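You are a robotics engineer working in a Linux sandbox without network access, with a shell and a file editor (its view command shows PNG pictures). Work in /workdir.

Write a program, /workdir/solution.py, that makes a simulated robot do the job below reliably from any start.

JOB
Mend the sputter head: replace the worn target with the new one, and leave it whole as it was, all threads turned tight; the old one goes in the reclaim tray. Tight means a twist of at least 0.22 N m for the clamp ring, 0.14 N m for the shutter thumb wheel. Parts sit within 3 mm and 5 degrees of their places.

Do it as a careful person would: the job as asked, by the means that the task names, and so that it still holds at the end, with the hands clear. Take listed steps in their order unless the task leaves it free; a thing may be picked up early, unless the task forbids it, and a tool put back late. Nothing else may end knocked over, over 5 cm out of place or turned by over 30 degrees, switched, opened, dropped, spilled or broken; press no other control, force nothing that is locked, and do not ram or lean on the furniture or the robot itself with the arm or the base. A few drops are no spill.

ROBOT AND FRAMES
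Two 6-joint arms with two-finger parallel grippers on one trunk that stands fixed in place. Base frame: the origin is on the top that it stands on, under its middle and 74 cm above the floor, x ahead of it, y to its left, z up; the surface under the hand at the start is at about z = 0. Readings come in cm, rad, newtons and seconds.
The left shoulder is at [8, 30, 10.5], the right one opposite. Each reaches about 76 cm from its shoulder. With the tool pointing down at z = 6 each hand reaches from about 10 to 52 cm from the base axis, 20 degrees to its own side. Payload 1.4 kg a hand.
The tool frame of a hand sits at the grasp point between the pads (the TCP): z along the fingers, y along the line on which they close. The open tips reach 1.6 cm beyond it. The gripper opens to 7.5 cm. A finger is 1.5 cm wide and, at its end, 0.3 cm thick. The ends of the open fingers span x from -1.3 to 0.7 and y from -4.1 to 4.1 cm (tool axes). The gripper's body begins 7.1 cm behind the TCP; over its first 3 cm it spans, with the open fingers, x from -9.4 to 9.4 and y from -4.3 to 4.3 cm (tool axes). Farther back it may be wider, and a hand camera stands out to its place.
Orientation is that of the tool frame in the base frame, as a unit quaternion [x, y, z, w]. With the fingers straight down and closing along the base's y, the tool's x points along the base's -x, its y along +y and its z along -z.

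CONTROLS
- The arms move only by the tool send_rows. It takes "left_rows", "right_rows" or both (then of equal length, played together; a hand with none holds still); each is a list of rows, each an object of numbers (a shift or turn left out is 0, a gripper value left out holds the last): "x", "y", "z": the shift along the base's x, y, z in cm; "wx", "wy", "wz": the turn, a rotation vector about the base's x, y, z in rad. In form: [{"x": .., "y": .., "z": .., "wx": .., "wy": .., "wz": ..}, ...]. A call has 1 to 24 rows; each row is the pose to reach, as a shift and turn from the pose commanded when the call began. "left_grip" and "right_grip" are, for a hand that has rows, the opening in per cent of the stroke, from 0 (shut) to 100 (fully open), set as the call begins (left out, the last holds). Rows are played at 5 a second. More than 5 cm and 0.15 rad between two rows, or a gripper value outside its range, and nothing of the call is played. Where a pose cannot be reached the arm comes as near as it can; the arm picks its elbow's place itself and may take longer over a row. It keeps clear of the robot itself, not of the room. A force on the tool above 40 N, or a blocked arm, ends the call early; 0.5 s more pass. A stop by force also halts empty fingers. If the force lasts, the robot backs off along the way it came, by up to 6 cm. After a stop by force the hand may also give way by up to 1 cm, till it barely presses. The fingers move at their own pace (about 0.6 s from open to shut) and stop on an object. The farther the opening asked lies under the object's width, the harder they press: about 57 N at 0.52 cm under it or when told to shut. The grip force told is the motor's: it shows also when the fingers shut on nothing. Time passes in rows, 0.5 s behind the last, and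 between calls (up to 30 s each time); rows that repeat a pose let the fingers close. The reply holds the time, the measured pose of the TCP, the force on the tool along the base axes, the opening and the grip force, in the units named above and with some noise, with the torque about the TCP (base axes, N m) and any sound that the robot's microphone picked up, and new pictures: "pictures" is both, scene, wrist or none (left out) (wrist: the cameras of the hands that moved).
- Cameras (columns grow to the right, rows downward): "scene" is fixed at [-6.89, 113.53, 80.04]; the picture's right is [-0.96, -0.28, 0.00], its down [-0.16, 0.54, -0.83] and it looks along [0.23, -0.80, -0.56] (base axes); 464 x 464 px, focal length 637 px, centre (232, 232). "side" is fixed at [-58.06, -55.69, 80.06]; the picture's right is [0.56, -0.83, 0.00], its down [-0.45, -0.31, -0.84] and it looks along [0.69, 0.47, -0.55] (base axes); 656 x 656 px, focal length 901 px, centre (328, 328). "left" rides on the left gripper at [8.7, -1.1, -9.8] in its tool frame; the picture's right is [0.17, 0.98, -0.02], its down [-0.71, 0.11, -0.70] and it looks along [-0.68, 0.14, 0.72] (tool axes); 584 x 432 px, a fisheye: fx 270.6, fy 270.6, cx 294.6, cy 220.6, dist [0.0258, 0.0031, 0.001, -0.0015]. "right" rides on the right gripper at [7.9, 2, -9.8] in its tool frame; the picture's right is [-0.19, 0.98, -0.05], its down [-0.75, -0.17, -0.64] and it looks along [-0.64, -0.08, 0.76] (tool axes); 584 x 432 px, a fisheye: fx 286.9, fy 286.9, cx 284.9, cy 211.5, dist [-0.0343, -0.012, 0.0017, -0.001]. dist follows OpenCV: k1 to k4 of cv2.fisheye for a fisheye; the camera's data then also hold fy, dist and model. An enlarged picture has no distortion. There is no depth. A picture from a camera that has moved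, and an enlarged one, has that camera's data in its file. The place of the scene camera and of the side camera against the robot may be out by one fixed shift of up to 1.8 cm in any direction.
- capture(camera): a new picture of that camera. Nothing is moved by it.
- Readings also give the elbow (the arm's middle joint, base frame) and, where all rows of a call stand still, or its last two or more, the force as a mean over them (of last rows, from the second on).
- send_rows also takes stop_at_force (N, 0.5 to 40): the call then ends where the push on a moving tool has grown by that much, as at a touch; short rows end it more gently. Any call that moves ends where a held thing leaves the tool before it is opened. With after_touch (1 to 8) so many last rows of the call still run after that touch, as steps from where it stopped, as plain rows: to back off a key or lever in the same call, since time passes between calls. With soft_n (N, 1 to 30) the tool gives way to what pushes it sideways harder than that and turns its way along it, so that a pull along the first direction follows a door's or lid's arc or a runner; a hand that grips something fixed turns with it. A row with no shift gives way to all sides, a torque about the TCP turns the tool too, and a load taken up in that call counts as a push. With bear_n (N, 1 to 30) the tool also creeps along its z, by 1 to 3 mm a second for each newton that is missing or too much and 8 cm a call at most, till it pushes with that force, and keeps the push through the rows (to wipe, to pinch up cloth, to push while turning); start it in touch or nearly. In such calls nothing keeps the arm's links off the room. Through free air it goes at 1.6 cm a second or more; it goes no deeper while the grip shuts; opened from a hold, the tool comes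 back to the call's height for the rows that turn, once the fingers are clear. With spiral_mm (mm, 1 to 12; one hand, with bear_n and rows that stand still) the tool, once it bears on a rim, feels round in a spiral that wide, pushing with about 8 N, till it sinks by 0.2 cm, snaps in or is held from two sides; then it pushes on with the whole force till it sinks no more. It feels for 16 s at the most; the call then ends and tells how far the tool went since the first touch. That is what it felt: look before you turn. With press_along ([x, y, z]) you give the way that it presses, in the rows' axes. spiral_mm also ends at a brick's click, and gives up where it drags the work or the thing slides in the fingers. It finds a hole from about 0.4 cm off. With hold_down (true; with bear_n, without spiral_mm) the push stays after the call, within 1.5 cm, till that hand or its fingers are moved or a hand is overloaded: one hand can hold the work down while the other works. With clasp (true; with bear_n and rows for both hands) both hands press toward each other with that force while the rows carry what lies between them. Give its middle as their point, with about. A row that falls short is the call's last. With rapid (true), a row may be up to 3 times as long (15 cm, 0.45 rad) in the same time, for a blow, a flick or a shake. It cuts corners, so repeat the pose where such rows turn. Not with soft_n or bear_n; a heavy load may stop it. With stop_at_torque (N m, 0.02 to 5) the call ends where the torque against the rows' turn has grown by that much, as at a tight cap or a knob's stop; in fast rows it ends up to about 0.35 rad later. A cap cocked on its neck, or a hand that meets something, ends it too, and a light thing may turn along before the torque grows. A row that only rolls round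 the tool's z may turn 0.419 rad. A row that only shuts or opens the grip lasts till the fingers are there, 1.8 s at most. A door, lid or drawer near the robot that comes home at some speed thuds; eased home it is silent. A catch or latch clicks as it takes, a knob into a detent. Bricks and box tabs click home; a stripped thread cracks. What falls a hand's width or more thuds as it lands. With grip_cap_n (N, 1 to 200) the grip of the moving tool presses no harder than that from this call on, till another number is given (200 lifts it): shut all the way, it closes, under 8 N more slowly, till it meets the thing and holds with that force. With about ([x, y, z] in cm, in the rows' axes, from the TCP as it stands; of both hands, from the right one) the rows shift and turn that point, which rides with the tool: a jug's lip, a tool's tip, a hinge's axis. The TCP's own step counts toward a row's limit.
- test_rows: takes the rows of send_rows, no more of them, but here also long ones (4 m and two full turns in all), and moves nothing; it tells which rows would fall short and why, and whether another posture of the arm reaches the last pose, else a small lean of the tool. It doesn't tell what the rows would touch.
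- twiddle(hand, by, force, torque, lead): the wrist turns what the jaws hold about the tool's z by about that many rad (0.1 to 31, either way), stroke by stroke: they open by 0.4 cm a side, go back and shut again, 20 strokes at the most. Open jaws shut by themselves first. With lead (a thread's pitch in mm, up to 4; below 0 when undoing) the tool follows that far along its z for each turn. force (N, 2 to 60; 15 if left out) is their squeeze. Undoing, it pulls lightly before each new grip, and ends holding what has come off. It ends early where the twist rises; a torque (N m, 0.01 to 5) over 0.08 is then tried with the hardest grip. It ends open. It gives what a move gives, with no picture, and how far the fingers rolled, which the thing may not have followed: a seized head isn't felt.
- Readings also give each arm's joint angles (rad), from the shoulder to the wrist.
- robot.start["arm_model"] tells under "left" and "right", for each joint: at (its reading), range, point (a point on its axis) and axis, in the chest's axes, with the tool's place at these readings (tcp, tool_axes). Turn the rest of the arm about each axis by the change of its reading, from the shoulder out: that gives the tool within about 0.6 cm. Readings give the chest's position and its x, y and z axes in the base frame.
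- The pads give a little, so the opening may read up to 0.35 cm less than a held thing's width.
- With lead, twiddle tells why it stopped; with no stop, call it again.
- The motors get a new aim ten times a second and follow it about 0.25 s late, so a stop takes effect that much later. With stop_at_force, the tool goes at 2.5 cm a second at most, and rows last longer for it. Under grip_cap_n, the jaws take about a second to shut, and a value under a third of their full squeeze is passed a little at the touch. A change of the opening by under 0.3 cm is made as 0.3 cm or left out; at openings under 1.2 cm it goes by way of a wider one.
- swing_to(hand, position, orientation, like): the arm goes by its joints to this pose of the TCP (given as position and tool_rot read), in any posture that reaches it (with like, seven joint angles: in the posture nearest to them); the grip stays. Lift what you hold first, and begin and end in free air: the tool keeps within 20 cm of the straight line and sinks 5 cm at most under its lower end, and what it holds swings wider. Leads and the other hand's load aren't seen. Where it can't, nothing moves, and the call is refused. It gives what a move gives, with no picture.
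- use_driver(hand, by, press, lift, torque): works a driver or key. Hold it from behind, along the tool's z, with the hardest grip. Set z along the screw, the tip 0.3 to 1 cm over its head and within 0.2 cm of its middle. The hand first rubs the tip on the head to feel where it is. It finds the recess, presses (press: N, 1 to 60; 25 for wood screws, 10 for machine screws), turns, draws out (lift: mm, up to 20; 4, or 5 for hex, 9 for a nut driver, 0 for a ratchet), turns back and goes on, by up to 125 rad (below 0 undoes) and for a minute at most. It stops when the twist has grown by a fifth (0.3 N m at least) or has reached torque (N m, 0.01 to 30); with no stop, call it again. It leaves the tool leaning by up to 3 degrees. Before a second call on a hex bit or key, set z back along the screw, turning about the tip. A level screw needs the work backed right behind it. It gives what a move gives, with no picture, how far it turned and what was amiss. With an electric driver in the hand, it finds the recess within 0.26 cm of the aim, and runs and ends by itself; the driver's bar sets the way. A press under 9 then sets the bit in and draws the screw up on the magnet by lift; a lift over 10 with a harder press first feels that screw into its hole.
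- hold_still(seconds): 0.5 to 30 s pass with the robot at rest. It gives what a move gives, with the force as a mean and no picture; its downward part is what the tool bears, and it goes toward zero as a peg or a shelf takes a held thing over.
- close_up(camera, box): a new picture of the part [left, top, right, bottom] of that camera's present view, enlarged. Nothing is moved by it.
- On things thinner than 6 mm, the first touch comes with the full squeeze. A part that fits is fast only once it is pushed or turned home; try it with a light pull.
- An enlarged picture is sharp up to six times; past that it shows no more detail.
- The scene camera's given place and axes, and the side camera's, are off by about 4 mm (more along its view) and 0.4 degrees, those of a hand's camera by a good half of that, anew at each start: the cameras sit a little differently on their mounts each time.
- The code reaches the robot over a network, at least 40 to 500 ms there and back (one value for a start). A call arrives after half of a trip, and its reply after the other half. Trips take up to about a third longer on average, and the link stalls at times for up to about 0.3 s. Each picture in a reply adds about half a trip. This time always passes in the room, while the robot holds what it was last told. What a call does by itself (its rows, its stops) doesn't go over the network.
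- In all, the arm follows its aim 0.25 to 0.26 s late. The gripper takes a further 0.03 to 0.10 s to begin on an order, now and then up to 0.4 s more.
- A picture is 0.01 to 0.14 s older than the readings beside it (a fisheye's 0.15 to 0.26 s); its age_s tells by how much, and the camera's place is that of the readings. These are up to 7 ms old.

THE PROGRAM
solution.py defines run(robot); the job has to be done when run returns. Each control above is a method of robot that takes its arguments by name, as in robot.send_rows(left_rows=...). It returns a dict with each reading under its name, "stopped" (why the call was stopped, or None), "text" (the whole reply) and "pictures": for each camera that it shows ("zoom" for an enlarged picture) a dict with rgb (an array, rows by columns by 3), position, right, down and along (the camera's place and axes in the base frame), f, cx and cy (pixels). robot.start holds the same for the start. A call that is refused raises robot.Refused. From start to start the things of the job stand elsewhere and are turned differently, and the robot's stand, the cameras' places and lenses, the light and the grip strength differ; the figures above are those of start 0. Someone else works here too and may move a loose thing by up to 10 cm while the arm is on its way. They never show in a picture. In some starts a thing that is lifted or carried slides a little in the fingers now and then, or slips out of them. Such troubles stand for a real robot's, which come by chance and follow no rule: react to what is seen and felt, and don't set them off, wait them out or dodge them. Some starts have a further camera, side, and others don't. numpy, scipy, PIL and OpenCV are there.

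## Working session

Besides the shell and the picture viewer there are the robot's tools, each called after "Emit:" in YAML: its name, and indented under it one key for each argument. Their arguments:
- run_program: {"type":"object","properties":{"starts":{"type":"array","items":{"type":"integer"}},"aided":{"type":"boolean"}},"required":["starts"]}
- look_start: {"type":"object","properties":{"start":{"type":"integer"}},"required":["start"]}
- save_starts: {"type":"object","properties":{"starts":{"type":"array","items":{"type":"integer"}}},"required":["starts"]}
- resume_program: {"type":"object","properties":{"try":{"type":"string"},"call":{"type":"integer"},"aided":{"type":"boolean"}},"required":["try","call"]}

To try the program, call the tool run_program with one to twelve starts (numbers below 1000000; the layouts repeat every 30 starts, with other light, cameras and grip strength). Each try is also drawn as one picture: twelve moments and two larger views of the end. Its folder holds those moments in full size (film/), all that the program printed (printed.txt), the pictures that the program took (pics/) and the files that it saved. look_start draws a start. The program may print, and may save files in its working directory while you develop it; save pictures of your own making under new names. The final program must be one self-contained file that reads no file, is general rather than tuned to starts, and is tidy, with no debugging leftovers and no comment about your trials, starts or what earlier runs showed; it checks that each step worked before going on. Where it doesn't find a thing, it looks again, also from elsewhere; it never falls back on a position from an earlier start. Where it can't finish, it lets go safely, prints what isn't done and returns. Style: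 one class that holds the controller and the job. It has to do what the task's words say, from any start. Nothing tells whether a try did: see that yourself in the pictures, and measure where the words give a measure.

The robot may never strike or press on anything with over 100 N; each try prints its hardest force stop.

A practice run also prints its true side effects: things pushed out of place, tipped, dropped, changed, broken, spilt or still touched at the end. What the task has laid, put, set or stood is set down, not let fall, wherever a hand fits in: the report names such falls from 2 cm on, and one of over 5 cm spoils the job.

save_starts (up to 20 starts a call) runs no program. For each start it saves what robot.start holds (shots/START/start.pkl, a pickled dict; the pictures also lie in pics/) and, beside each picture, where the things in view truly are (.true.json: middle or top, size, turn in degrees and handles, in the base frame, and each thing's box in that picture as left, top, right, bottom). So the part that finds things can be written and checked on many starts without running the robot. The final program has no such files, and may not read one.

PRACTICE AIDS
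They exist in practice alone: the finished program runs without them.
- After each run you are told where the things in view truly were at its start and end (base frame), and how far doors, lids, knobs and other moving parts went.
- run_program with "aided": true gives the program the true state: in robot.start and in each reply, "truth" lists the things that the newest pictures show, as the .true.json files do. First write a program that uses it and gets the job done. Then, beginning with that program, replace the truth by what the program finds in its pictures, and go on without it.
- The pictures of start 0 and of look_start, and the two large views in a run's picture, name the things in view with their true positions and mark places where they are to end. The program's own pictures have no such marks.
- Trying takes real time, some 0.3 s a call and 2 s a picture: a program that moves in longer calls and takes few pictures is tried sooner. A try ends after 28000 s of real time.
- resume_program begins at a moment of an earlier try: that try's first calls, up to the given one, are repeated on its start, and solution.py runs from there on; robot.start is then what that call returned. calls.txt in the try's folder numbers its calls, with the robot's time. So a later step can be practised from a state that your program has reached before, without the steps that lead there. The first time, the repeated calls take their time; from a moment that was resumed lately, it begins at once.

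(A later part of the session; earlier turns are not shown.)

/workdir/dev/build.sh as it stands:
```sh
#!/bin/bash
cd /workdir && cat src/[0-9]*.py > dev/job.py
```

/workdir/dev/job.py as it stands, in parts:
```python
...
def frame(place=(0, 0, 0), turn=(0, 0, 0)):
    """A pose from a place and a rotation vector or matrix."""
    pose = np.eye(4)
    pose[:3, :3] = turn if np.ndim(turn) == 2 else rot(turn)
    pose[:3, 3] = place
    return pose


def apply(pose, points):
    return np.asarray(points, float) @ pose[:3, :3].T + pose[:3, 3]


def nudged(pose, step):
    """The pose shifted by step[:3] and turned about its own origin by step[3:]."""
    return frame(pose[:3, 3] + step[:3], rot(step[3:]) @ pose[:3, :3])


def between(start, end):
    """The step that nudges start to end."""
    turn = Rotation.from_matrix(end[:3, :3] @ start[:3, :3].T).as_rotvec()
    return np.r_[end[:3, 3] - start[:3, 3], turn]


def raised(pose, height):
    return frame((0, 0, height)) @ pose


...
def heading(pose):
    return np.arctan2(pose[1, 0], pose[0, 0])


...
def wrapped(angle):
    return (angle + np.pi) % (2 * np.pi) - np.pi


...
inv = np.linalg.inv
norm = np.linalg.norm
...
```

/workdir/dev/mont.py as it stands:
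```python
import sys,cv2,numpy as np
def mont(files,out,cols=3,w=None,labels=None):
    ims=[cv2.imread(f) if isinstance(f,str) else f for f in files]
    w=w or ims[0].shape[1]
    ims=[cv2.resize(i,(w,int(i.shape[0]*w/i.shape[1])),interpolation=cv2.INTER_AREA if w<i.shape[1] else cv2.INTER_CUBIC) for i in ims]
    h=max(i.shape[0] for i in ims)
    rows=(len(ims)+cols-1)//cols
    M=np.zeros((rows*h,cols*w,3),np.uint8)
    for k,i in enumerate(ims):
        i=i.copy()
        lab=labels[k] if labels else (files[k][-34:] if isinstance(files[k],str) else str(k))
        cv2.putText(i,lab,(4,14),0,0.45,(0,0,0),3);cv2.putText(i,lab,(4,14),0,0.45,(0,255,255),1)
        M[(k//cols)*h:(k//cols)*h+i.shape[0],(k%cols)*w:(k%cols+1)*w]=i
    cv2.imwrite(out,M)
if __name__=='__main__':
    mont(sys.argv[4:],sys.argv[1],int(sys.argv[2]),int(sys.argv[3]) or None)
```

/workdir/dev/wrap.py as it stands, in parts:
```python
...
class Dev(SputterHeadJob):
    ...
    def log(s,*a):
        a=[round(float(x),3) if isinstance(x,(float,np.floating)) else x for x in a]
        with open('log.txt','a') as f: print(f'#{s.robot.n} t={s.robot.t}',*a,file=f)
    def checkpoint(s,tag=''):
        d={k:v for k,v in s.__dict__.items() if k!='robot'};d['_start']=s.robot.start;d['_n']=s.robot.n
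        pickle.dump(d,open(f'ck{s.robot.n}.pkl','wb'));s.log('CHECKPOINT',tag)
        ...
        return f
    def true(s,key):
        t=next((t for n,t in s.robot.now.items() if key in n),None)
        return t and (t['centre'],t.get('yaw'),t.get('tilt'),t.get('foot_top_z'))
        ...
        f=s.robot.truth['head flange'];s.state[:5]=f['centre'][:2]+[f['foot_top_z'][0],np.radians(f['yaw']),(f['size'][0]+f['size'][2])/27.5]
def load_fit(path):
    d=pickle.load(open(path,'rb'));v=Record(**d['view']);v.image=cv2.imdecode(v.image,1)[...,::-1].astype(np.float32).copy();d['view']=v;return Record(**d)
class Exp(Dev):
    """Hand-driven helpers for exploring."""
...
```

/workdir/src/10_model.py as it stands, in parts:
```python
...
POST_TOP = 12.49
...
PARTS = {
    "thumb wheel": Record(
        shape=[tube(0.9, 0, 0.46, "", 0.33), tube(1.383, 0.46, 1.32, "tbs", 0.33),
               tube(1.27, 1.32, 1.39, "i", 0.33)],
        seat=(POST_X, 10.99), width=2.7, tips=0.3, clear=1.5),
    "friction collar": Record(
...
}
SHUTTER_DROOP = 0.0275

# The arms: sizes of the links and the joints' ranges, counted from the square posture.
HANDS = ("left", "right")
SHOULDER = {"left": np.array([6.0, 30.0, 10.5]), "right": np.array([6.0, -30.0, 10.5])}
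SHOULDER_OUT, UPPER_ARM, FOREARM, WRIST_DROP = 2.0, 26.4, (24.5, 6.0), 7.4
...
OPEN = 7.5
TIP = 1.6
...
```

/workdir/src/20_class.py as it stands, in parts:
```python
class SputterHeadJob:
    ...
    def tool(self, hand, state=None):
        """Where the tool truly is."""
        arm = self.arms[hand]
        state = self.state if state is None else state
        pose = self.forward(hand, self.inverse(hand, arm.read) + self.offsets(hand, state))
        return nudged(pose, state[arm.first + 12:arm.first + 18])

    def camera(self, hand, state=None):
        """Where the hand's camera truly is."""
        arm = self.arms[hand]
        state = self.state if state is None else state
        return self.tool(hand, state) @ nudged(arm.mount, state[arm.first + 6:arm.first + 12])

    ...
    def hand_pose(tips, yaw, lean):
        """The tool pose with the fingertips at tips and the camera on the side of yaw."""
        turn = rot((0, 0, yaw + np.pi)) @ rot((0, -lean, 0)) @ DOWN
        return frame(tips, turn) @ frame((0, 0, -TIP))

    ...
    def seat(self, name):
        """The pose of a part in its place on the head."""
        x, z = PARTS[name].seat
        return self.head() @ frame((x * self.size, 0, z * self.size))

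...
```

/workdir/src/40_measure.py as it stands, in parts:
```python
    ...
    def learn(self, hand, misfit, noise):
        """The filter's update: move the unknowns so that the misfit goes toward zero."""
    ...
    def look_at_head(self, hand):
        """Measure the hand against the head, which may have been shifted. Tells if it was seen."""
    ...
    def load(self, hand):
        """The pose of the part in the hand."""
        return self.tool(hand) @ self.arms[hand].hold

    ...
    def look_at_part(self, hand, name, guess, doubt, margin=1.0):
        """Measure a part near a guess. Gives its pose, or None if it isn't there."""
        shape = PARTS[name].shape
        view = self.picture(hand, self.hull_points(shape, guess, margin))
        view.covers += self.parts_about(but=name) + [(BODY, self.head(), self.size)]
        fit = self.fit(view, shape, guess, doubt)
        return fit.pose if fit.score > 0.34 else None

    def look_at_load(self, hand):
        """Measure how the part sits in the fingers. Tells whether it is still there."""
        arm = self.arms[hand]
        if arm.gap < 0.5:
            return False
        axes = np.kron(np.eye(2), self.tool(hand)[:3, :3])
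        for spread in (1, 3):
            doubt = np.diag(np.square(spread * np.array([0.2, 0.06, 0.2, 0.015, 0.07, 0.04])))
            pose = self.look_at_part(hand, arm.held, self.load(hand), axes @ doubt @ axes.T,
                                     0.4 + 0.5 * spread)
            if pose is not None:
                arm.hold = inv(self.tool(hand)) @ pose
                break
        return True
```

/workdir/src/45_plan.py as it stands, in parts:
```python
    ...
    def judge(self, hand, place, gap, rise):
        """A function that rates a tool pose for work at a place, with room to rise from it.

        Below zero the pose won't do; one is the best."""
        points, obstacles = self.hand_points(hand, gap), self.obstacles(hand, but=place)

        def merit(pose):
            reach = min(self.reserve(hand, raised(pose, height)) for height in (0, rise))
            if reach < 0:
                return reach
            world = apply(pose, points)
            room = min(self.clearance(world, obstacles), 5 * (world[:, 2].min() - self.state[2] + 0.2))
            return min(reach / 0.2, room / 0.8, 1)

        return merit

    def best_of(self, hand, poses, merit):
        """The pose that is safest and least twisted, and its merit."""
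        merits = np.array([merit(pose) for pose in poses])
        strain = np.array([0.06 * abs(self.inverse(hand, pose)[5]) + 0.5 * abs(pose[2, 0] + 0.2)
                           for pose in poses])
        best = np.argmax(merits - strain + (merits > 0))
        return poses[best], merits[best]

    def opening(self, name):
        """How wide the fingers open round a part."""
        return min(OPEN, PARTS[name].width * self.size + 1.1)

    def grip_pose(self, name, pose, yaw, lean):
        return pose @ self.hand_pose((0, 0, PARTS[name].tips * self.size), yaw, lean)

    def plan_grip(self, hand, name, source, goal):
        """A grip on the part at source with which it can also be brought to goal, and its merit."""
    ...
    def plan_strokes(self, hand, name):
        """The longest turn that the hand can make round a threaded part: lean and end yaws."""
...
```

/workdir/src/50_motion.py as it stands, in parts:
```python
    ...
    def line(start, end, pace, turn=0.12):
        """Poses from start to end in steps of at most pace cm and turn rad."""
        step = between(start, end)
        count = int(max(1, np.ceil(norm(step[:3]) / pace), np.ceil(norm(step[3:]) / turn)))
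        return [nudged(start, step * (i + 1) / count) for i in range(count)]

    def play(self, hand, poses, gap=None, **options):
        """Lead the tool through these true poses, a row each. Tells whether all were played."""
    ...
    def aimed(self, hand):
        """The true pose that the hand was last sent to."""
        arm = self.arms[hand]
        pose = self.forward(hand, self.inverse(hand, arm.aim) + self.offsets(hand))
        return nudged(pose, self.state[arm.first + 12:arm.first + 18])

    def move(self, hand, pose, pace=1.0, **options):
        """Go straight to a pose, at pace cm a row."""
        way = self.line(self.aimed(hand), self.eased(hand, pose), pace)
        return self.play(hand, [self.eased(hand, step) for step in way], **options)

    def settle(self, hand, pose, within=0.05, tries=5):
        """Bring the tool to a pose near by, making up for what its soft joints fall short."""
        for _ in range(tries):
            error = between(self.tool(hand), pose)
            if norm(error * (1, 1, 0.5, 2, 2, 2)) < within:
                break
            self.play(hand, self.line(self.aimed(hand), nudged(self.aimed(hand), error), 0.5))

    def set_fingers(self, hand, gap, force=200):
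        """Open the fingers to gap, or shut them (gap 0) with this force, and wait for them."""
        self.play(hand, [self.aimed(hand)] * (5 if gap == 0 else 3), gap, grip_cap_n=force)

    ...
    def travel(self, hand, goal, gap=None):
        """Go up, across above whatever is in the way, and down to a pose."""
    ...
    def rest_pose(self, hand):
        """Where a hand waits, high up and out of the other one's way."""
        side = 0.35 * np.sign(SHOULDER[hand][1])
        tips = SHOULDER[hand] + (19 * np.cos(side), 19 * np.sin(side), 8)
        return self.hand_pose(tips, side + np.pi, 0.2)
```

```bash
cd /workdir && sed -i '/way.insert(len(way)/d' src/50_motion.py && cat > src/60_steps.py <<'EOF'
    # ---------------------------------------------------------------- handling parts

    def use(self, hand):
        """Send the other hand to rest, and let this one learn its errors if it hasn't yet."""
        for other in HANDS:
            if other != hand and norm(between(self.tool(other), self.rest_pose(other))[:3]) > 4:
                self.travel(other, self.rest_pose(other))
        if self.arms[hand].looks:
            return
        for roll, back in ((0, 5), (1.3, 0), (-1.3, 0)):
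            out = self.state[:3] - SHOULDER[hand]
            bearing, distance = np.arctan2(out[1], out[0]), np.clip(norm(out[:2]) - back, 18, 36)
            tips = SHOULDER[hand] + distance * np.array([np.cos(bearing), np.sin(bearing), 0])
            tips[2] = self.state[2] + POST_TOP * self.size + 2.5 + back / 2
            self.travel(hand, self.hand_pose(tips, bearing + np.pi + roll, 0.2), OPEN)
            self.look_at_head(hand)
        if self.arms[hand].looks < 2:
            raise RuntimeError(f"the {hand} hand's camera can't make out the head")

    def place_of(self, name):
        return self.seat(name) if name in self.mounted else self.lying[name]

    def height_of(self, name):
        return max(solid.high for solid in PARTS[name].shape) * self.size

    def hover_height(self, name):
        """How far above its grip the fingertips are clear of a part, and of the stud."""
        part = PARTS[name]
        top = max(self.height_of(name), part.clear * self.size * (name in self.mounted))
        return top - part.tips * self.size + 1.2

    def inspect(self, hand, name):
        """Look at a part from near by to learn just where it is. Tells whether it was there."""
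        if name in self.mounted:
            return self.look_at_head(hand)
        pose = self.look_at_part(hand, name, self.lying[name], [0.4, 0.4, 0.2, 0.02, 0.02, 0.08], 1.5)
        if pose is not None:
            self.lying[name] = pose
        return pose is not None

    def feel_top(self, hand, name, hold):
        """Touch a part's top with the fingertips, to learn how far they are from the camera."""
        part = PARTS[name]
        touch = self.place_of(name) @ raised(inv(hold), self.height_of(name) - part.tips * self.size)
        self.play(hand, [self.aimed(hand)] * 2, 0.62 * part.width * self.size)
        self.settle(hand, raised(touch, 0.8), 0.15)
        self.move(hand, raised(self.aimed(hand), -1.6), 0.3)
        top = apply(inv(self.camera(hand)) @ touch, (0, 0, TIP))

        def misfit(state):
            tip = apply(self.tool(hand, state), (0.2, 0, TIP))
            return (tip - apply(self.camera(hand, state), top))[2:]

        if abs(misfit(self.state)[0]) < 0.75:
            self.learn(hand, misfit, np.eye(1) * 0.04 ** 2)
        self.arms[hand].felt = True
        self.move(hand, raised(touch, 1.2))
        self.set_fingers(hand, self.opening(name))

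    def reach_for(self, hand, name, grip):
        """Put the open fingers round a part. Tells whether it was where it was thought to be."""
        before = self.place_of(name)
        hold, hover = inv(grip) @ before, self.hover_height(name)
        self.travel(hand, before @ raised(inv(hold), hover), self.opening(name))
        if not self.inspect(hand, name) or norm(between(before, self.place_of(name))[:3]) > 2:
            return False
        if not self.arms[hand].felt:
            self.feel_top(hand, name, hold)
            self.inspect(hand, name)
        self.settle(hand, self.place_of(name) @ raised(inv(hold), hover - 0.8), 0.2)
        self.settle(hand, self.place_of(name) @ inv(hold), 0.08, 3)
        return True

    def grips(self, hand, name):
        """Whether the shut fingers are as far apart as this part is wide."""
        return -0.45 < self.arms[hand].gap - PARTS[name].width * self.size < 0.15

    def take_over(self, hand, name, pose):
        """Note that the hand now has the part, which is at this pose."""
        arm = self.arms[hand]
        arm.held, arm.hold = name, inv(self.tool(hand)) @ pose
        self.lying.pop(name, None)
        self.mounted = [other for other in self.mounted if other != name]

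    def pick(self, hand, name, goal):
        """Take a part off the head or the table and lift it. Tells whether the hand has it."""
        grip, merit = self.plan_grip(hand, name, self.place_of(name), goal)
        if merit < -0.1:
            raise RuntimeError(f"the {name} is out of reach")
        if not self.reach_for(hand, name, grip):
            return False
        self.set_fingers(hand, 0, CARRY_GRIP)
        if not self.grips(hand, name):
            self.set_fingers(hand, self.opening(name))
            self.move(hand, raised(self.aimed(hand), self.hover_height(name)))
            return False
        rise = PARTS[name].clear * self.size * (name in self.mounted) + 1.5
        self.take_over(hand, name, self.place_of(name))
        self.move(hand, raised(self.tool(hand), rise), 0.4)
        return self.look_at_load(hand)

    def let_go(self, hand):
        """Open the fingers where they are and draw them up. Gives the part's pose."""
        arm = self.arms[hand]
        name, pose = arm.held, self.load(hand)
        self.play(hand, [self.tool(hand)] * 3, self.opening(name))
        arm.held = None
        self.move(hand, raised(self.tool(hand), self.hover_height(name)), 0.7)
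        return pose

    def set_down(self, hand, pose):
        """Stand the held part where it would be with the tool at this pose. Tells if it got there."""
        arm = self.arms[hand]
        name, place = arm.held, pose @ arm.hold
        self.travel(hand, raised(pose, 1.2))
        if not self.look_at_load(hand):
            return False
        self.settle(hand, raised(place @ inv(arm.hold), -0.35), tries=1)
        self.lying[name] = self.let_go(hand)
        return True

    def insert(self, hand):
        """Lower the held part onto its seat, or the start of its thread. Tells if it went home."""
        arm = self.arms[hand]
        name, part = arm.held, PARTS[arm.held]
        clear = part.clear * self.size
        turns = [0] if name == "shutter" else np.linspace(0, 2 * np.pi, 72, endpoint=False)
        merit = self.judge(hand, self.seat(name)[:3, 3], self.opening(name), clear + 0.5)
        poses = [self.seat(name) @ frame(turn=(0, 0, turn)) @ inv(arm.hold) for turn in turns]
        pose, best = self.best_of(hand, poses, merit)
        if best < -0.1:
            return False
        turn = inv(self.seat(name)) @ pose @ arm.hold

        def above(height):
            return raised(self.seat(name) @ turn @ inv(arm.hold), height)

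        def home():
            return (self.load(hand) - self.seat(name))[2, 3] < 0.18 + THREAD_DEPTH * (name in TORQUES)

        self.travel(hand, above(clear + 1.3))
        for _ in range(3):
            if not self.look_at_load(hand):
                return False
            self.settle(hand, above(clear + 0.7), 0.15)
            self.look_at_head(hand)
            self.settle(hand, above(clear + 0.4), tries=1)
            self.settle(hand, above(clear + 0.2), 0.04)
            self.move(hand, raised(self.aimed(hand), -min(0.9, clear + 0.55)), 0.25)
            for _ in range(4):
                before = self.load(hand)[2, 3] - self.seat(name)[2, 3]
                if before < clear - 0.3 and not home():
                    self.settle(hand, above(max(before - 2.0, -0.3)), tries=1)
                if home():
                    return True
                if self.load(hand)[2, 3] - self.seat(name)[2, 3] > before - 0.5:
                    self.wiggle(hand, above(self.load(hand)[2, 3] - self.seat(name)[2, 3] - 0.5))
            self.move(hand, above(clear + 1.3), 0.5)
        return False

    def wiggle(self, hand, pose):
        """Circle round a pose, wider and wider, so that a part on a rim finds its way in."""
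        angles = np.arange(1, 23) * 0.8
        steps = [0.025 * a * np.array([np.cos(a), np.sin(a), 0, 0, 0, 0.2 * np.sin(0.6 * a)])
                 for a in angles]
        self.play(hand, [nudged(pose, step) for step in steps] + [pose])

EOF
python3 - <<'EOF'
p='/workdir/src/10_model.py';s=open(p).read()
s=s.replace('SHUTTER_DROOP = 0.0275\n','''SHUTTER_DROOP = 0.0275
TORQUES = {"clamp ring": 0.22, "thumb wheel": 0.14}
THREAD_DEPTH = 0.4
CARRY_GRIP = 30
''')
open(p,'w').write(s)
EOF
dev/build.sh; python3 - <<'EOF'
p='/workdir/dev/wrap.py';s=open(p).read()
s=s.replace("    def true(s,key):",'''    def settle(s,hand,pose,within=0.05,tries=5):
        n=s.robot.n;super().settle(hand,pose,within,tries);e=between(pose,s.tool(hand));a=s.arms[hand]
        s.log('  settle',s.robot.n-n,e[:3],np.degrees(e[3:]).round(1),*(['load-seat',(s.load(hand)-s.seat(a.held))[:3,3],s.true(a.held)] if a.held else []))
    def wiggle(s,hand,pose):
        super().wiggle(hand,pose);a=s.arms[hand];s.log('  WIGGLE',(s.load(hand)-s.seat(a.held))[:3,3],s.true(a.held))
    def true(s,key):
        key={'shutter':'shutter$'}.get(key,key)''').replace("if key in n),None)","if key in n+'$'),None)")
s=s.replace("def load_fit(path):",'''def _traced(name):
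    def f(s,*a,**k):
        r=getattr(SputterHeadJob,name)(s,*a,**k)
        s.log(name,*[x for x in a if isinstance(x,str)],'->',r if isinstance(r,(bool,np.bool_,str,Record)) else (round(float(r[1]),2) if isinstance(r,tuple) else ''),*[s.true(x) for x in a if isinstance(x,str) and x in PARTS])
        return r
    setattr(Dev,name,f)
for _n in ('pick','insert','set_down','feel_top','use','plan_grip','plan_strokes','unscrew','tighten','search','seated'):
    if hasattr(SputterHeadJob,_n): _traced(_n)
def load_fit(path):''')
open(p,'w').write(s)
EOF
cat > solution.py <<'EOF'
import sys; sys.path.insert(0,'/workdir/dev')
from wrap import *
def run(robot):
    j=Exp(robot,'011_start0/ck281.pkl');h='left';arm=j.arms[h];arm.felt=True
    j.arms['right'].felt=False
    j.lying['worn target'][:2,3]+=[.36,-.89]
    for n in j.lying: j.lying[n]=frame(np.r_[j.lying[n][:2,3],j.state[2]],(0,0,heading(j.lying[n])))
    j.log(j.look_at_head(h),j.state[:5],j.true('flange'))
    for n in ('worn target','clamp ring'):
        j.pick(h,n,j.seat(n));j.insert(h);j.let_go(h);j.mounted.append(n)
        p=j.look_at_part(h,n,j.seat(n),[.1,.1,.3,.05,.05,.05]);j.log('seated',between(j.seat(n),p),j.true(n),j.true('flange'))
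        j.checkpoint(n)
    P=j.plan_strokes(h,n)
    def at(y,z): return j.grip_pose(n,frame(j.seat(n)[:3,3]+[0,0,z]),y,P.lean)
    j.reach_for(h,n,at(P.high,0.2));tot=0
    for i in range(30):
        j.set_fingers(h,0,20)
        ok=j.play(h,[at(y,-0.2) for y in np.arange(P.high,P.low,-0.1)],stop_at_torque=0.15)
        tot+=wrapped(P.high-heading(j.tool(h))-2)+2
        j.log('stroke',i,tot,ok,j.reply['stopped'],j.reply['left_ft_torque'],arm.gap,j.true(n),j.true('flange')[1])
        j.checkpoint()
        j.play(h,[j.tool(h)]*2+j.line(j.tool(h),at(P.high,0.1),1,0.3),j.opening(n),rapid=True)
        if not ok and tot>6: break
    j.checkpoint()
    print(''.join(l for l in open('log.txt') if 'CHECK' not in l)[-3000:])
EOF
```

```text
(no output)
```

Emit:
resume_program:
  try: "011_start0"
  call: 281
  aided: true

```text
start 0: the program crashed; ended at 443 s after 14 calls; force stops 0; side effects: none; picture: runs/012_start0/film.png
truly, at the start (base frame, cm): head flange middle [26.0, 16.2, 6.0], turned -52.0 degrees; new target middle [27.0, 47.1, 1.4], turned -43.0 degrees; aperture ring middle [26.0, 16.2, 7.0], turned -52.0 degrees; shutter middle [27.4, 14.5, 8.8], turned -52.0 degrees; friction collar middle [29.6, 11.7, 10.1], turned -52.0 degrees; cathode shield middle [26.0, 16.2, 4.1], turned -52.0 degrees; shutter thumb wheel middle [29.6, 11.6, 11.2], turned -52.0 degrees; spu scrap top [21.7, -12.3, 0.4], turned -79.0 degrees; orange duster middle [36.6, -24.6, 2.1], its own corners [[35.8, -22.5, 0.1], [34.6, -33.4, 0.3], [32.1, -17.9, 1.1], [40.2, -14.6, 0.1]], 18% lying open; leaflet middle [49.2, 16.6, 13.1], turned -103.0 degrees; spares board middle [31.5, 46.9, 0.4], turned -105.0 degrees; reclaim tray middle [21.7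, -12.3, 1.2], turned -79.0 degrees; jar lid middle [68.4, -8.4, 8.0], turned 54.0 degrees; sample jar middle [68.4, -8.4, 4.2], turned 54.0 degrees; code reader book-in key middle [79.2, 13.8, 2.9], slid to -0.0 (shut 0.0, open 0.3)
truly, at the end (base frame, cm): head flange middle [26.4, 15.2, 6.0], turned -73.0 degrees; new target middle [27.0, 47.1, 1.4], turned -43.0 degrees; aperture ring middle [14.4, 7.8, 5.6], turned -43.0 degrees; shutter middle [32.1, 36.1, 0.8], turned -1.0 degrees; friction collar middle [29.7, 30.3, 0.4], turned -9.0 degrees; clamp ring middle [23.8, 37.5, 1.0], turned 117.0 degrees; cathode shield middle [14.4, 7.8, 2.7], turned -43.0 degrees; shutter thumb wheel middle [24.7, 30.3, 0.7], turned 148.0 degrees; worn target middle [21.2, 0.2, 0.6], turned -73.0 degrees; spu scrap top [21.7, -12.3, 0.4], turned -79.0 degrees; orange duster middle [36.6, -24.6, 2.1], its own corners [[35.8, -22.5, 0.1], [34.6, -33.4, 0.3], [32.1, -17.9, 1.1], [40.2, -14.6, 0.1]], 18% lying open; leaflet middle [49.2, 16.6, 13.1], turned -103.0 degrees; reclaim tray middle [21.7, -12.3, 1.2], turned -79.0 degrees; spares board middle [31.5, 46.9, 0.4], turned -105.0 degrees; jar lid middle [68.4, -8.4, 8.0], turned 54.0 degrees; sample jar middle [68.4, -8.4, 4.2], turned 54.0 degrees
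truly, parts that move: code reader book-in key slides from 0 (shut) to 3 (open) mm: -0 at the start, -0 to -0 on the way, -0 at the end
Traceback (most recent call last):
  File "solution.py", line 11, in run
    p=j.look_at_part(h,n,j.seat(n),[.1,.1,.3,.05,.05,.05]);j.log('seated',between(j.seat(n),p),j.true(n),j.true('flange'))
                                                                          ~~~~~~~^^^^^^^^^^^^^
  File "/workdir/dev/job.py", line 38, in between
    turn = Rotation.from_matrix(end[:3, :3] @ start[:3, :3].T).as_rotvec()
                                ~~~^^^^^^^^
TypeError: 'NoneType' object is not subscriptable
```

```bash
cd /workdir && cat runs/012_start0/log.txt | cut -c1-200; python3 dev/mont.py v/a.jpg 4 450 runs/012_start0/fits/*.jpg
```

```text
#282 t=0   fit head 0.186 d [ 0.46 -0.29 -0.37] [-1.2 -1.9  0.3]
#282 t=0   fit head 0.614 d [ 0.4  -0.98  0.09] [  0.2  -0.3 -21.4]
#282 t=0 True [26.08 15.85  0.02 -1.28  0.96] ([26.4, 15.2, 6.0], -73.0, 0, [0.0, 12.0])
#282 t=0 plan_grip left worn target -> 1.0 ([21.8, 0.2, 0.6], -74.0, 0, [0.0, 1.2])
#285 t=428.3   fit target 0.679 d [-0.09  0.06  0.23] [-0.1  0.4 -0. ]
#286 t=429.9   settle 1 [-0.07 -0.05 -0.03] [-0.1  0.1 -0.2]
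#287 t=431.1   settle 1 [-0.06 -0.01  0.01] [ 0.1  0.1 -0.4]
#290 t=435.1   fit target 0.102 d [-0.36  0.6  -0.75] [3.4 1.9 0. ]
#291 t=435.1   fit target 0.651 d [-0.56 -0.08 -1.31] [-0.2 -0.2 -0.1]
#291 t=435.1 pick left worn target -> True ([21.2, 0.2, 0.6], -73.0, 0, [0.0, 1.2])
#292 t=440.1 insert left -> False
#295 t=442.4   fit target 0.201 d [-0.14 -0.06 -0.57] [-1.1 -2.3  0. ]
```

View /workdir/v/a.jpg

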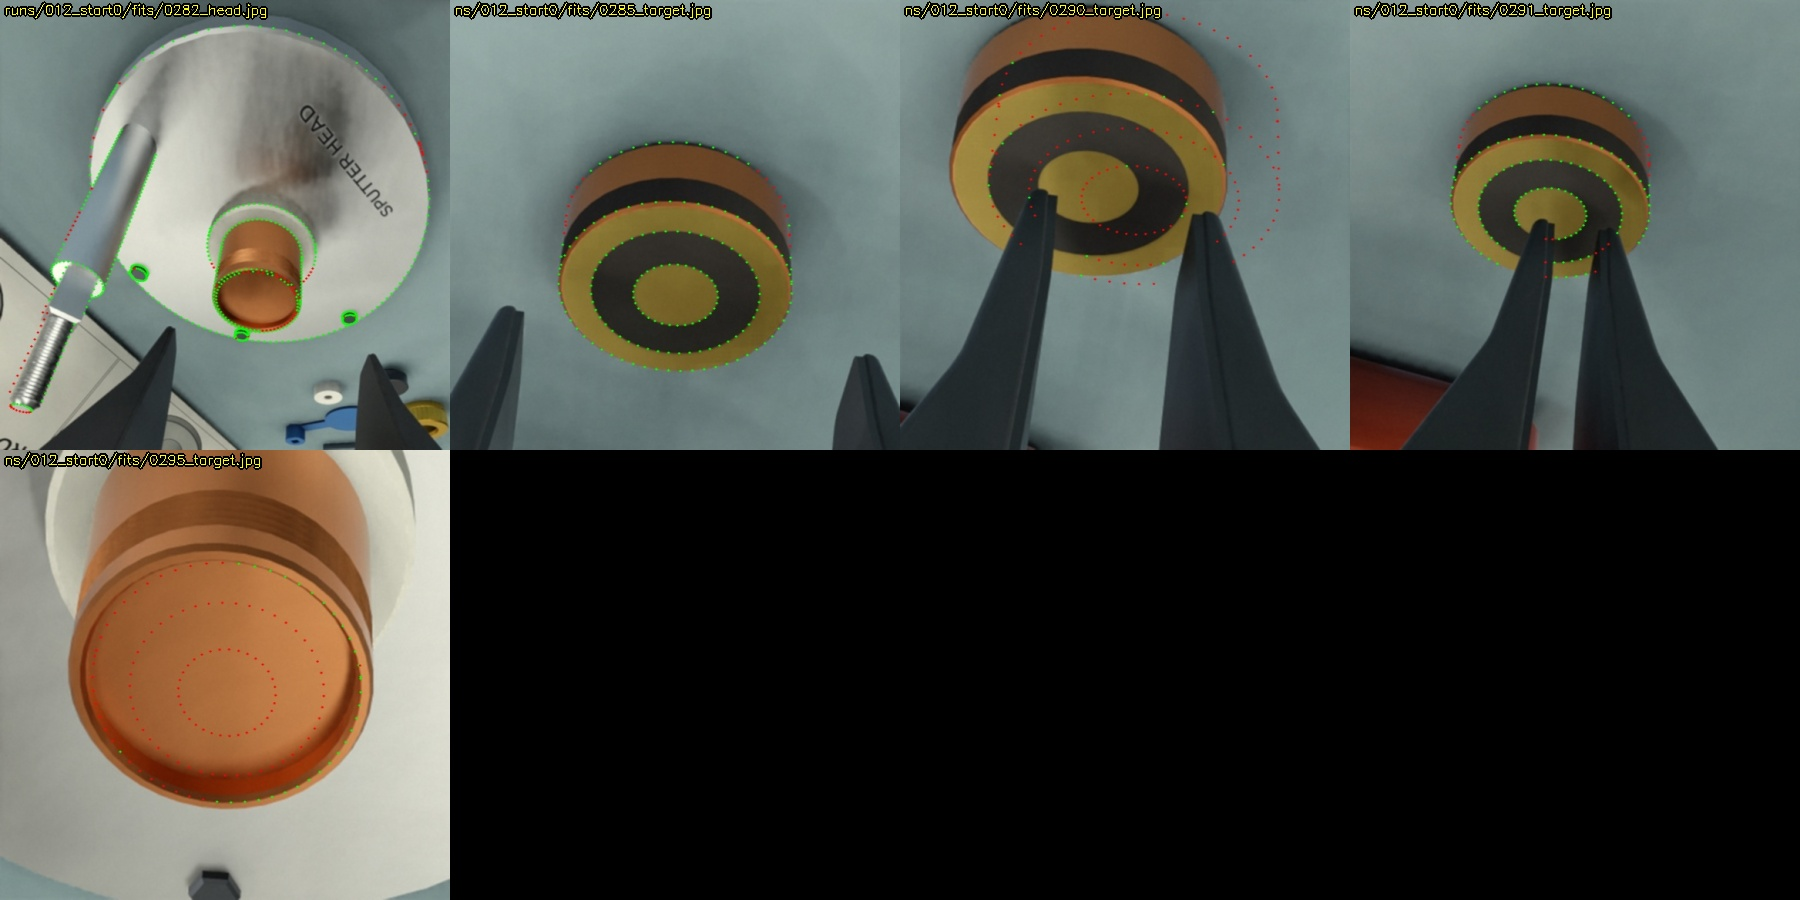

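```bash
cd /workdir && cat runs/012_start0/calls.log | cut -c1-330
```

```text
#282 t=0 close_up {'camera': 'left', 'box': [140, 17, 387, 244]}
#283 t=424.9 send_rows {'left_grip': 55.94, 'left_rows': 24} p=[21.91, 3.87, 15.49] F=[-1.8, 2.6, -2.0] T=[0.01, -0.03, 0.05] gap=4.18/0.1 q6=0.433 
#284 t=428.3 send_rows {'left_grip': 55.94, 'left_rows': 14} p=[20.82, -0.12, 4.32] F=[1.0, -1.2, 2.5] T=[0.03, 0.0, 0.02] gap=4.18/0.0 q6=0.068 
#285 t=428.3 close_up {'camera': 'left', 'box': [229, 112, 331, 199]}
#286 t=429.9 send_rows {'left_rows': 2} p=[20.59, -0.1, 3.51] F=[-2.3, 4.9, -1.2] T=[-0.01, -0.1, -0.04] gap=4.18/0.0 q6=0.063 
#287 t=431.1 send_rows {'left_rows': 3} p=[20.59, -0.06, 2.44] F=[-2.1, 2.7, 0.9] T=[0.02, -0.02, 0.04] gap=4.18/0.0 q6=0.063 
#288 t=433.2 send_rows {'grip_cap_n': 30, 'left_grip': 0.0, 'left_rows': 5} p=[20.57, -0.18, 2.41] F=[-0.7, 0.6, 0.5] T=[0.0, 0.01, -0.02] gap=2.99/26.7 q6=0.065 
#289 t=435.1 send_rows {'left_rows': 5} p=[20.49, -0.09, 3.72] F=[-0.4, 0.1, 1.0] T=[0.01, 0.04, -0.04] gap=1.15/0.1 q6=0.063 ['stopped in row 5 (left hand): the held thing left the tool; the commanded pose is now the measured one']
#290 t=435.1 close_up {'camera': 'left', 'box': [238, 146, 329, 221]}
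#291 t=435.1 close_up {'camera': 'left', 'box': [221, 131, 346, 229]}
#292 t=440.1 send_rows {'left_rows': 18} p=[25.97, 14.88, 9.81] F=[0.2, -0.8, 0.8] T=[0.0, 0.06, -0.02] gap=0.0/2.0 q6=0.318 
#293 t=441.2 send_rows {'left_grip': 55.94, 'left_rows': 3} p=[25.93, 14.81, 9.82] F=[-1.1, 0.8, -0.7] T=[0.0, 0.02, -0.02] gap=4.18/0.1 q6=0.323 
#294 t=442.4 send_rows {'left_rows': 3} p=[26.02, 14.8, 11.54] F=[-1.2, 1.1, -1.3] T=[-0.02, -0.01, -0.02] gap=4.18/0.0 q6=0.321 
#295 t=442.4 close_up {'camera': 'left', 'box': [245, 91, 323, 163]}
```

```bash
cd /workdir && cat > solution.py <<'EOF'
def run(robot):
    def tr(r): return [(t['centre'],t['tilt']) for t in r.get('truth',[]) if 'worn' in t['name']]
    robot.close_up(camera='left',box=[228,136,339,231])
    for i in range(7):
        r=robot.send_rows(left_rows=[{'z':0.3}]);print(r['left_position'],r['left_finger_gap'],r['left_grasp_force'],r['stopped'],tr(r))
        robot.close_up(camera='left',box=[228,136,339,231])
EOF
```

```text
(no output)
```

Emit:
resume_program:
  try: "012_start0"
  call: 288
  aided: true

```text
start 0: the program ran to its end; ended at 440 s after 15 calls; force stops 0; side effects: spu worn is still touched; picture: runs/013_start0/film.png
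truly, at the start (base frame, cm): head flange middle [26.0, 16.2, 6.0], turned -52.0 degrees; new target middle [27.0, 47.1, 1.4], turned -43.0 degrees; aperture ring middle [26.0, 16.2, 7.0], turned -52.0 degrees; shutter middle [27.4, 14.5, 8.8], turned -52.0 degrees; friction collar middle [29.6, 11.7, 10.1], turned -52.0 degrees; cathode shield middle [26.0, 16.2, 4.1], turned -52.0 degrees; shutter thumb wheel middle [29.6, 11.6, 11.2], turned -52.0 degrees; spu scrap top [21.7, -12.3, 0.4], turned -79.0 degrees; orange duster middle [36.6, -24.6, 2.1], its own corners [[35.8, -22.5, 0.1], [34.6, -33.4, 0.3], [32.1, -17.9, 1.1], [40.2, -14.6, 0.1]], 18% lying open; leaflet middle [49.2, 16.6, 13.1], turned -103.0 degrees; spares board middle [31.5, 46.9, 0.4], turned -105.0 degrees; reclaim tray middle [21.7, -12.3, 1.2], turned -79.0 degrees; jar lid middle [68.4, -8.4, 8.0], turned 54.0 degrees; sample jar middle [68.4, -8.4, 4.2], turned 54.0 degrees; code reader book-in key middle [79.2, 13.8, 2.9], slid to -0.0 (shut 0.0, open 0.3)
truly, at the end (base frame, cm): head flange middle [26.4, 15.2, 6.0], turned -73.0 degrees; new target middle [27.0, 47.1, 1.4], turned -43.0 degrees; aperture ring middle [14.4, 7.8, 5.6], turned -43.0 degrees; shutter middle [32.1, 36.1, 0.8], turned -1.0 degrees; friction collar middle [29.7, 30.3, 0.4], turned -9.0 degrees; clamp ring middle [23.8, 37.5, 1.0], turned 117.0 degrees; cathode shield middle [14.4, 7.8, 2.7], turned -43.0 degrees; shutter thumb wheel middle [24.7, 30.3, 0.7], turned 148.0 degrees; worn target middle [21.5, 0.4, 2.0], turned -74.0 degrees; spu scrap top [21.7, -12.3, 0.4], turned -79.0 degrees; orange duster middle [36.6, -24.6, 2.1], its own corners [[35.8, -22.5, 0.1], [34.6, -33.4, 0.3], [32.1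, -17.9, 1.1], [40.2, -14.6, 0.1]], 18% lying open; reclaim tray middle [21.7, -12.3, 1.2], turned -79.0 degrees; leaflet middle [49.2, 16.6, 13.1], turned -103.0 degrees; jar lid middle [68.4, -8.4, 8.0], turned 54.0 degrees; sample jar middle [68.4, -8.4, 4.2], turned 54.0 degrees
truly, parts that move: code reader book-in key slides from 0 (shut) to 3 (open) mm: -0 at the start, -0 to -0 on the way, -0 at the end
[20.55, -0.1, 2.44] 2.99 27.4 None [([21.6, 0.2, 0.6], 0)]
[20.43, 0.09, 2.59] 2.99 26.9 None [([21.5, 0.4, 0.8], 1)]
[20.45, 0.11, 2.79] 2.99 27.6 None [([21.5, 0.4, 1.0], 1)]
[20.39, 0.19, 2.93] 2.99 27.3 None [([21.5, 0.5, 1.1], 2)]
[20.46, 0.08, 3.26] 2.99 26.6 None [([21.5, 0.4, 1.4], 1)]
[20.42, 0.09, 3.57] 2.99 26.7 None [([21.5, 0.4, 1.7], 1)]
[20.37, 0.07, 3.83] 2.99 27.6 None [([21.5, 0.4, 2.0], 1)]
```

```bash
cd /workdir && python3 dev/mont.py v/a.jpg 4 400 $(ls runs/013_start0/pics/*zoom.png | tail -8)
```

```text
(no output)
```

View /workdir/v/a.jpg

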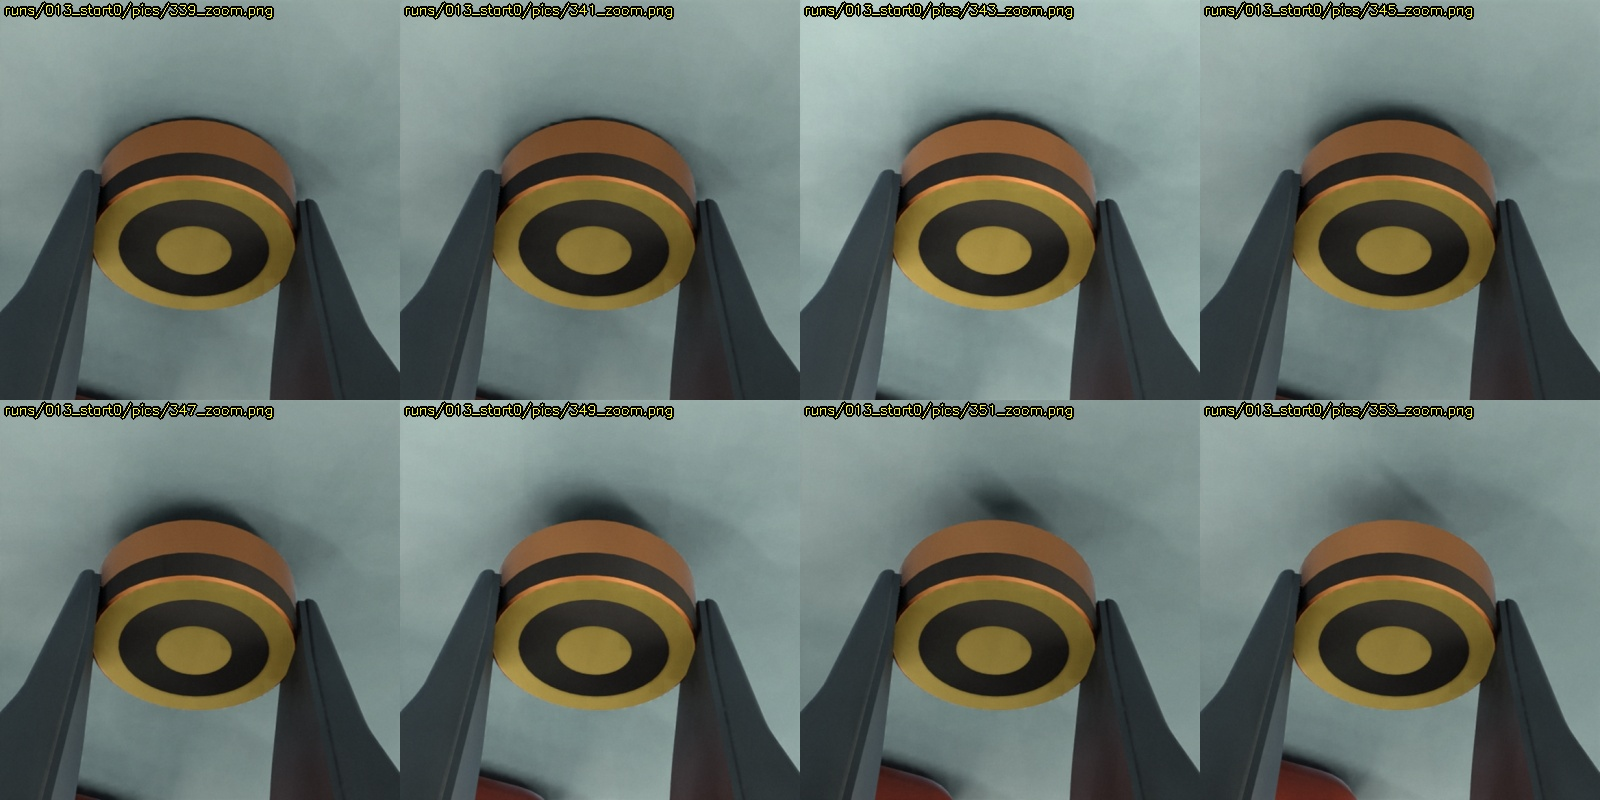

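```bash
cd /workdir && sed -i 's/        if arm.gap < 0.5:/        if not self.grips(hand, arm.held):/' src/40_measure.py && sed -i 's/5 \* (world\[:, 2\].min() - self.state\[2\] + 0.2))/5 * (world[:, 2].min() - floor))/; s/^        points, obstacles = self.hand_points(hand, gap), self.obstacles(hand, but=place)/&\n        floor = min(self.state[2], place[2]) - 0.25/' src/45_plan.py && dev/build.sh && cat > solution.py <<'EOF'
import sys; sys.path.insert(0,'/workdir/dev')
from wrap import *
def run(robot):
    j=Exp(robot,'011_start0/ck281.pkl');h='left';arm=j.arms[h];arm.felt=True
    j.arms['right'].felt=False
    j.lying['worn target'][:2,3]+=[.36,-.89]
    for n in j.lying: j.lying[n]=frame(np.r_[j.lying[n][:2,3],j.state[2]],(0,0,heading(j.lying[n])))
    j.log(j.look_at_head(h),j.state[:5],j.true('flange'))
    for n in ('worn target','clamp ring'):
        src=j.lying[n]
        while not j.pick(h,n,j.seat(n)): arm.held=None;j.lying[n]=src
        assert j.insert(h);j.let_go(h);j.mounted.append(n)
        p=j.look_at_part(h,n,j.seat(n),[.1,.1,.3,.05,.05,.05]);j.log('seated',between(j.seat(n),p),j.true(n),j.true('flange'))
        j.checkpoint(n)
    P=j.plan_strokes(h,n)
    def at(y,z): return j.grip_pose(n,frame(j.seat(n)[:3,3]+[0,0,z]),y,P.lean)
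    j.reach_for(h,n,at(P.high,0.2));tot=0
    for i in range(30):
        j.set_fingers(h,0,20)
        ok=j.play(h,[at(y,-0.2) for y in np.arange(P.high,P.low,-0.1)],stop_at_torque=0.15)
        tot+=wrapped(P.high-heading(j.tool(h))-2)+2
        j.log('stroke',i,tot,ok,j.reply['stopped'],j.reply['left_ft_torque'],arm.gap,j.true(n),j.true('flange')[1])
        j.checkpoint()
        j.play(h,[j.tool(h)]*2+j.line(j.tool(h),at(P.high,0.1),1,0.3),j.opening(n),rapid=True)
        if not ok and tot>6: break
    j.checkpoint()
    print(''.join(l for l in open('log.txt') if 'CHECK' not in l)[-3000:])
EOF
```

```text
(no output)
```

Emit:
resume_program:
  try: "011_start0"
  call: 281
  aided: true

```text
start 0: the program ran to its end; ended at 612 s after 98 calls; force stops 0; side effects: the hand isn't clear of spu base; picture: runs/014_start0/film.png
truly, at the start (base frame, cm): head flange middle [26.0, 16.2, 6.0], turned -52.0 degrees; new target middle [27.0, 47.1, 1.4], turned -43.0 degrees; aperture ring middle [26.0, 16.2, 7.0], turned -52.0 degrees; shutter middle [27.4, 14.5, 8.8], turned -52.0 degrees; friction collar middle [29.6, 11.7, 10.1], turned -52.0 degrees; cathode shield middle [26.0, 16.2, 4.1], turned -52.0 degrees; shutter thumb wheel middle [29.6, 11.6, 11.2], turned -52.0 degrees; spu scrap top [21.7, -12.3, 0.4], turned -79.0 degrees; orange duster middle [36.6, -24.6, 2.1], its own corners [[35.8, -22.5, 0.1], [34.6, -33.4, 0.3], [32.1, -17.9, 1.1], [40.2, -14.6, 0.1]], 18% lying open; leaflet middle [49.2, 16.6, 13.1], turned -103.0 degrees; spares board middle [31.5, 46.9, 0.4], turned -105.0 degrees; reclaim tray middle [21.7, -12.3, 1.2], turned -79.0 degrees; jar lid middle [68.4, -8.4, 8.0], turned 54.0 degrees; sample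 jar middle [68.4, -8.4, 4.2], turned 54.0 degrees; code reader book-in key middle [79.2, 13.8, 2.9], slid to -0.0 (shut 0.0, open 0.3)
truly, at the end (base frame, cm): head flange middle [26.4, 15.2, 6.0], turned -73.0 degrees; new target middle [27.0, 47.1, 1.4], turned -43.0 degrees; aperture ring middle [14.4, 7.8, 5.6], turned -43.0 degrees; shutter middle [32.1, 36.1, 0.8], turned -1.0 degrees; friction collar middle [29.7, 30.3, 0.4], turned -9.0 degrees; clamp ring middle [26.4, 15.2, 5.1], turned -6.0 degrees; cathode shield middle [14.4, 7.8, 2.7], turned -43.0 degrees; shutter thumb wheel middle [24.7, 30.3, 0.7], turned 148.0 degrees; worn target middle [26.3, 15.2, 5.1], turned -79.0 degrees; spu scrap top [21.7, -12.3, 0.4], turned -79.0 degrees; orange duster middle [36.6, -24.6, 2.1], its own corners [[35.8, -22.5, 0.1], [34.6, -33.4, 0.3], [32.1, -17.9, 1.1], [40.2, -14.6, 0.1]], 18% lying open; leaflet middle [49.2, 16.6, 13.1], turned -103.0 degrees; reclaim tray middle [21.7, -12.3, 1.2], turned -79.0 degrees; spares board middle [31.5, 46.9, 0.4], turned -105.0 degrees; jar lid middle [68.4, -8.4, 8.0], turned 54.0 degrees; sample jar middle [68.4, -8.4, 4.2], turned 54.0 degrees
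truly, parts that move: code reader book-in key slides from 0 (shut) to 3 (open) mm: -0 at the start, -0 to -0 on the way, -0 at the end
]
#330 t=505.6 seated [-0.03  0.07  0.07  0.01  0.    0.  ] ([26.4, 15.2, 5.1], -79.0, 0, [4.5, 5.8]) ([26.4, 15.2, 6.0], -73.0, 0, [0.0, 12.0])
#330 t=505.6 plan_grip left clamp ring -> 1.0 ([23.8, 37.5, 1.0], 117.0, 0, [0.0, 2.0])
#333 t=512.6   fit ring 0.605 d [-0.23 -0.29  0.1 ] [0.4 0.6 0. ]
#334 t=513.9   settle 1 [0.01 0.09 0.05] [-0.2 -0.1  0.2]
#336 t=516.0   settle 2 [-0.01 -0.01 -0.13] [ 0.1  0.2 -0.3]
#339 t=519.6   fit ring 0.584 d [ 0.06 -0.03  0.04] [-0.   0.1 -0.1]
#339 t=519.6 pick left clamp ring -> True ([23.7, 37.5, 2.1], 118.0, 1, [1.1, 3.1])
#342 t=526.4   fit ring 0.614 d [ 0.06 -0.06 -0.03] [-0.1 -0.   0.1]
#343 t=527.7   settle 1 [-0.06  0.06 -0.07] [0.  0.3 0.2] load-seat [-0.06  0.06  2.3 ] ([26.3, 15.3, 7.3], 16.0, 0, [6.3, 8.3])
#344 t=527.7   fit head 0.572 d [ 0.07 -0.1   0.04] [-0.8 -0.3 -0.2]
#345 t=529.0   settle 1 [-0.04  0.04 -0.01] [0.2 0.1 0.1] load-seat [-0.04  0.05  2.06] ([26.4, 15.2, 7.1], 16.0, 0, [6.1, 8.1])
#346 t=529.7   settle 1 [-0.02 -0.03  0.02] [-0.2 -0.2 -0.3] load-seat [-0.01 -0.03  1.89] ([26.4, 15.1, 6.9], 15.0, 0, [5.9, 7.9])
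#348 t=532.5   settle 1 [-0.02  0.04  0.59] [-0.1 -0.2 -0.4] load-seat [-0.02  0.03  0.29] ([26.4, 15.2, 5.3], 15.0, 0, [4.4, 6.3])
#348 t=532.5 insert left -> True
#351 t=535.1   fit ring 0.632 d [-0.03  0.05  0.4 ] [0.1 0.2 0. ]
#351 t=535.1 seated [-0.03  0.05  0.4   0.    0.    0.  ] ([26.4, 15.2, 5.3], 15.0, 0, [4.4, 6.3]) ([26.4, 15.2, 6.0], -73.0, 0, [0.0, 12.0])
#351 t=535.1 plan_strokes left clamp ring -> namespace(lean=0.45, low=np.float64(0.7221496576058068), high=np.float64(3.7221496576058097)) ([26.4, 15.2, 5.3], 15.0, 0, [4.4, 6.3])
#353 t=539.9   fit head 0.49 d [0.15 0.05 0.02] [ 0.2 -0.5 -0. ]
#354 t=541.4   settle 1 [-0.03 -0.01  0.07] [-0.  -0.1  0.2]
#356 t=543.6   settle 2 [-0.   -0.02 -0.15] [ 0.2  0.1 -0.3]
#359 t=555.4 stroke 0 2.987 True None [-0.08, -0.06, 0.08] 4.39 ([26.4, 15.2, 5.3], -155.0, 0, [4.3, 6.3]) -73.0
#364 t=570.9 stroke 1 5.966 True None [0.17, 0.13, 0.05] 4.36 ([26.4, 15.2, 5.2], 33.0, 0, [4.2, 6.2]) -73.0
#369 t=585.0 stroke 2 8.95 True None [0.16, 0.24, 0.03] 4.43 ([26.4, 15.2, 5.1], -137.0, 0, [4.2, 6.1]) -73.0
#374 t=599.3 stroke 3 11.935 True None [0.09, 0.21, 0.07] 4.36 ([26.4, 15.2, 5.1], 53.0, 0, [4.1, 6.1]) -73.0
#378 t=609.7 stroke 4 12.965 False stopped in row 12 (left hand): the torque grew by the amount asked; the commanded pose is now the measured one [0.18, -0.1, -0.03] 4.43 ([26.4, 15.2, 5.1], -6.0, 0, [4.1, 6.0]) -73.0
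```

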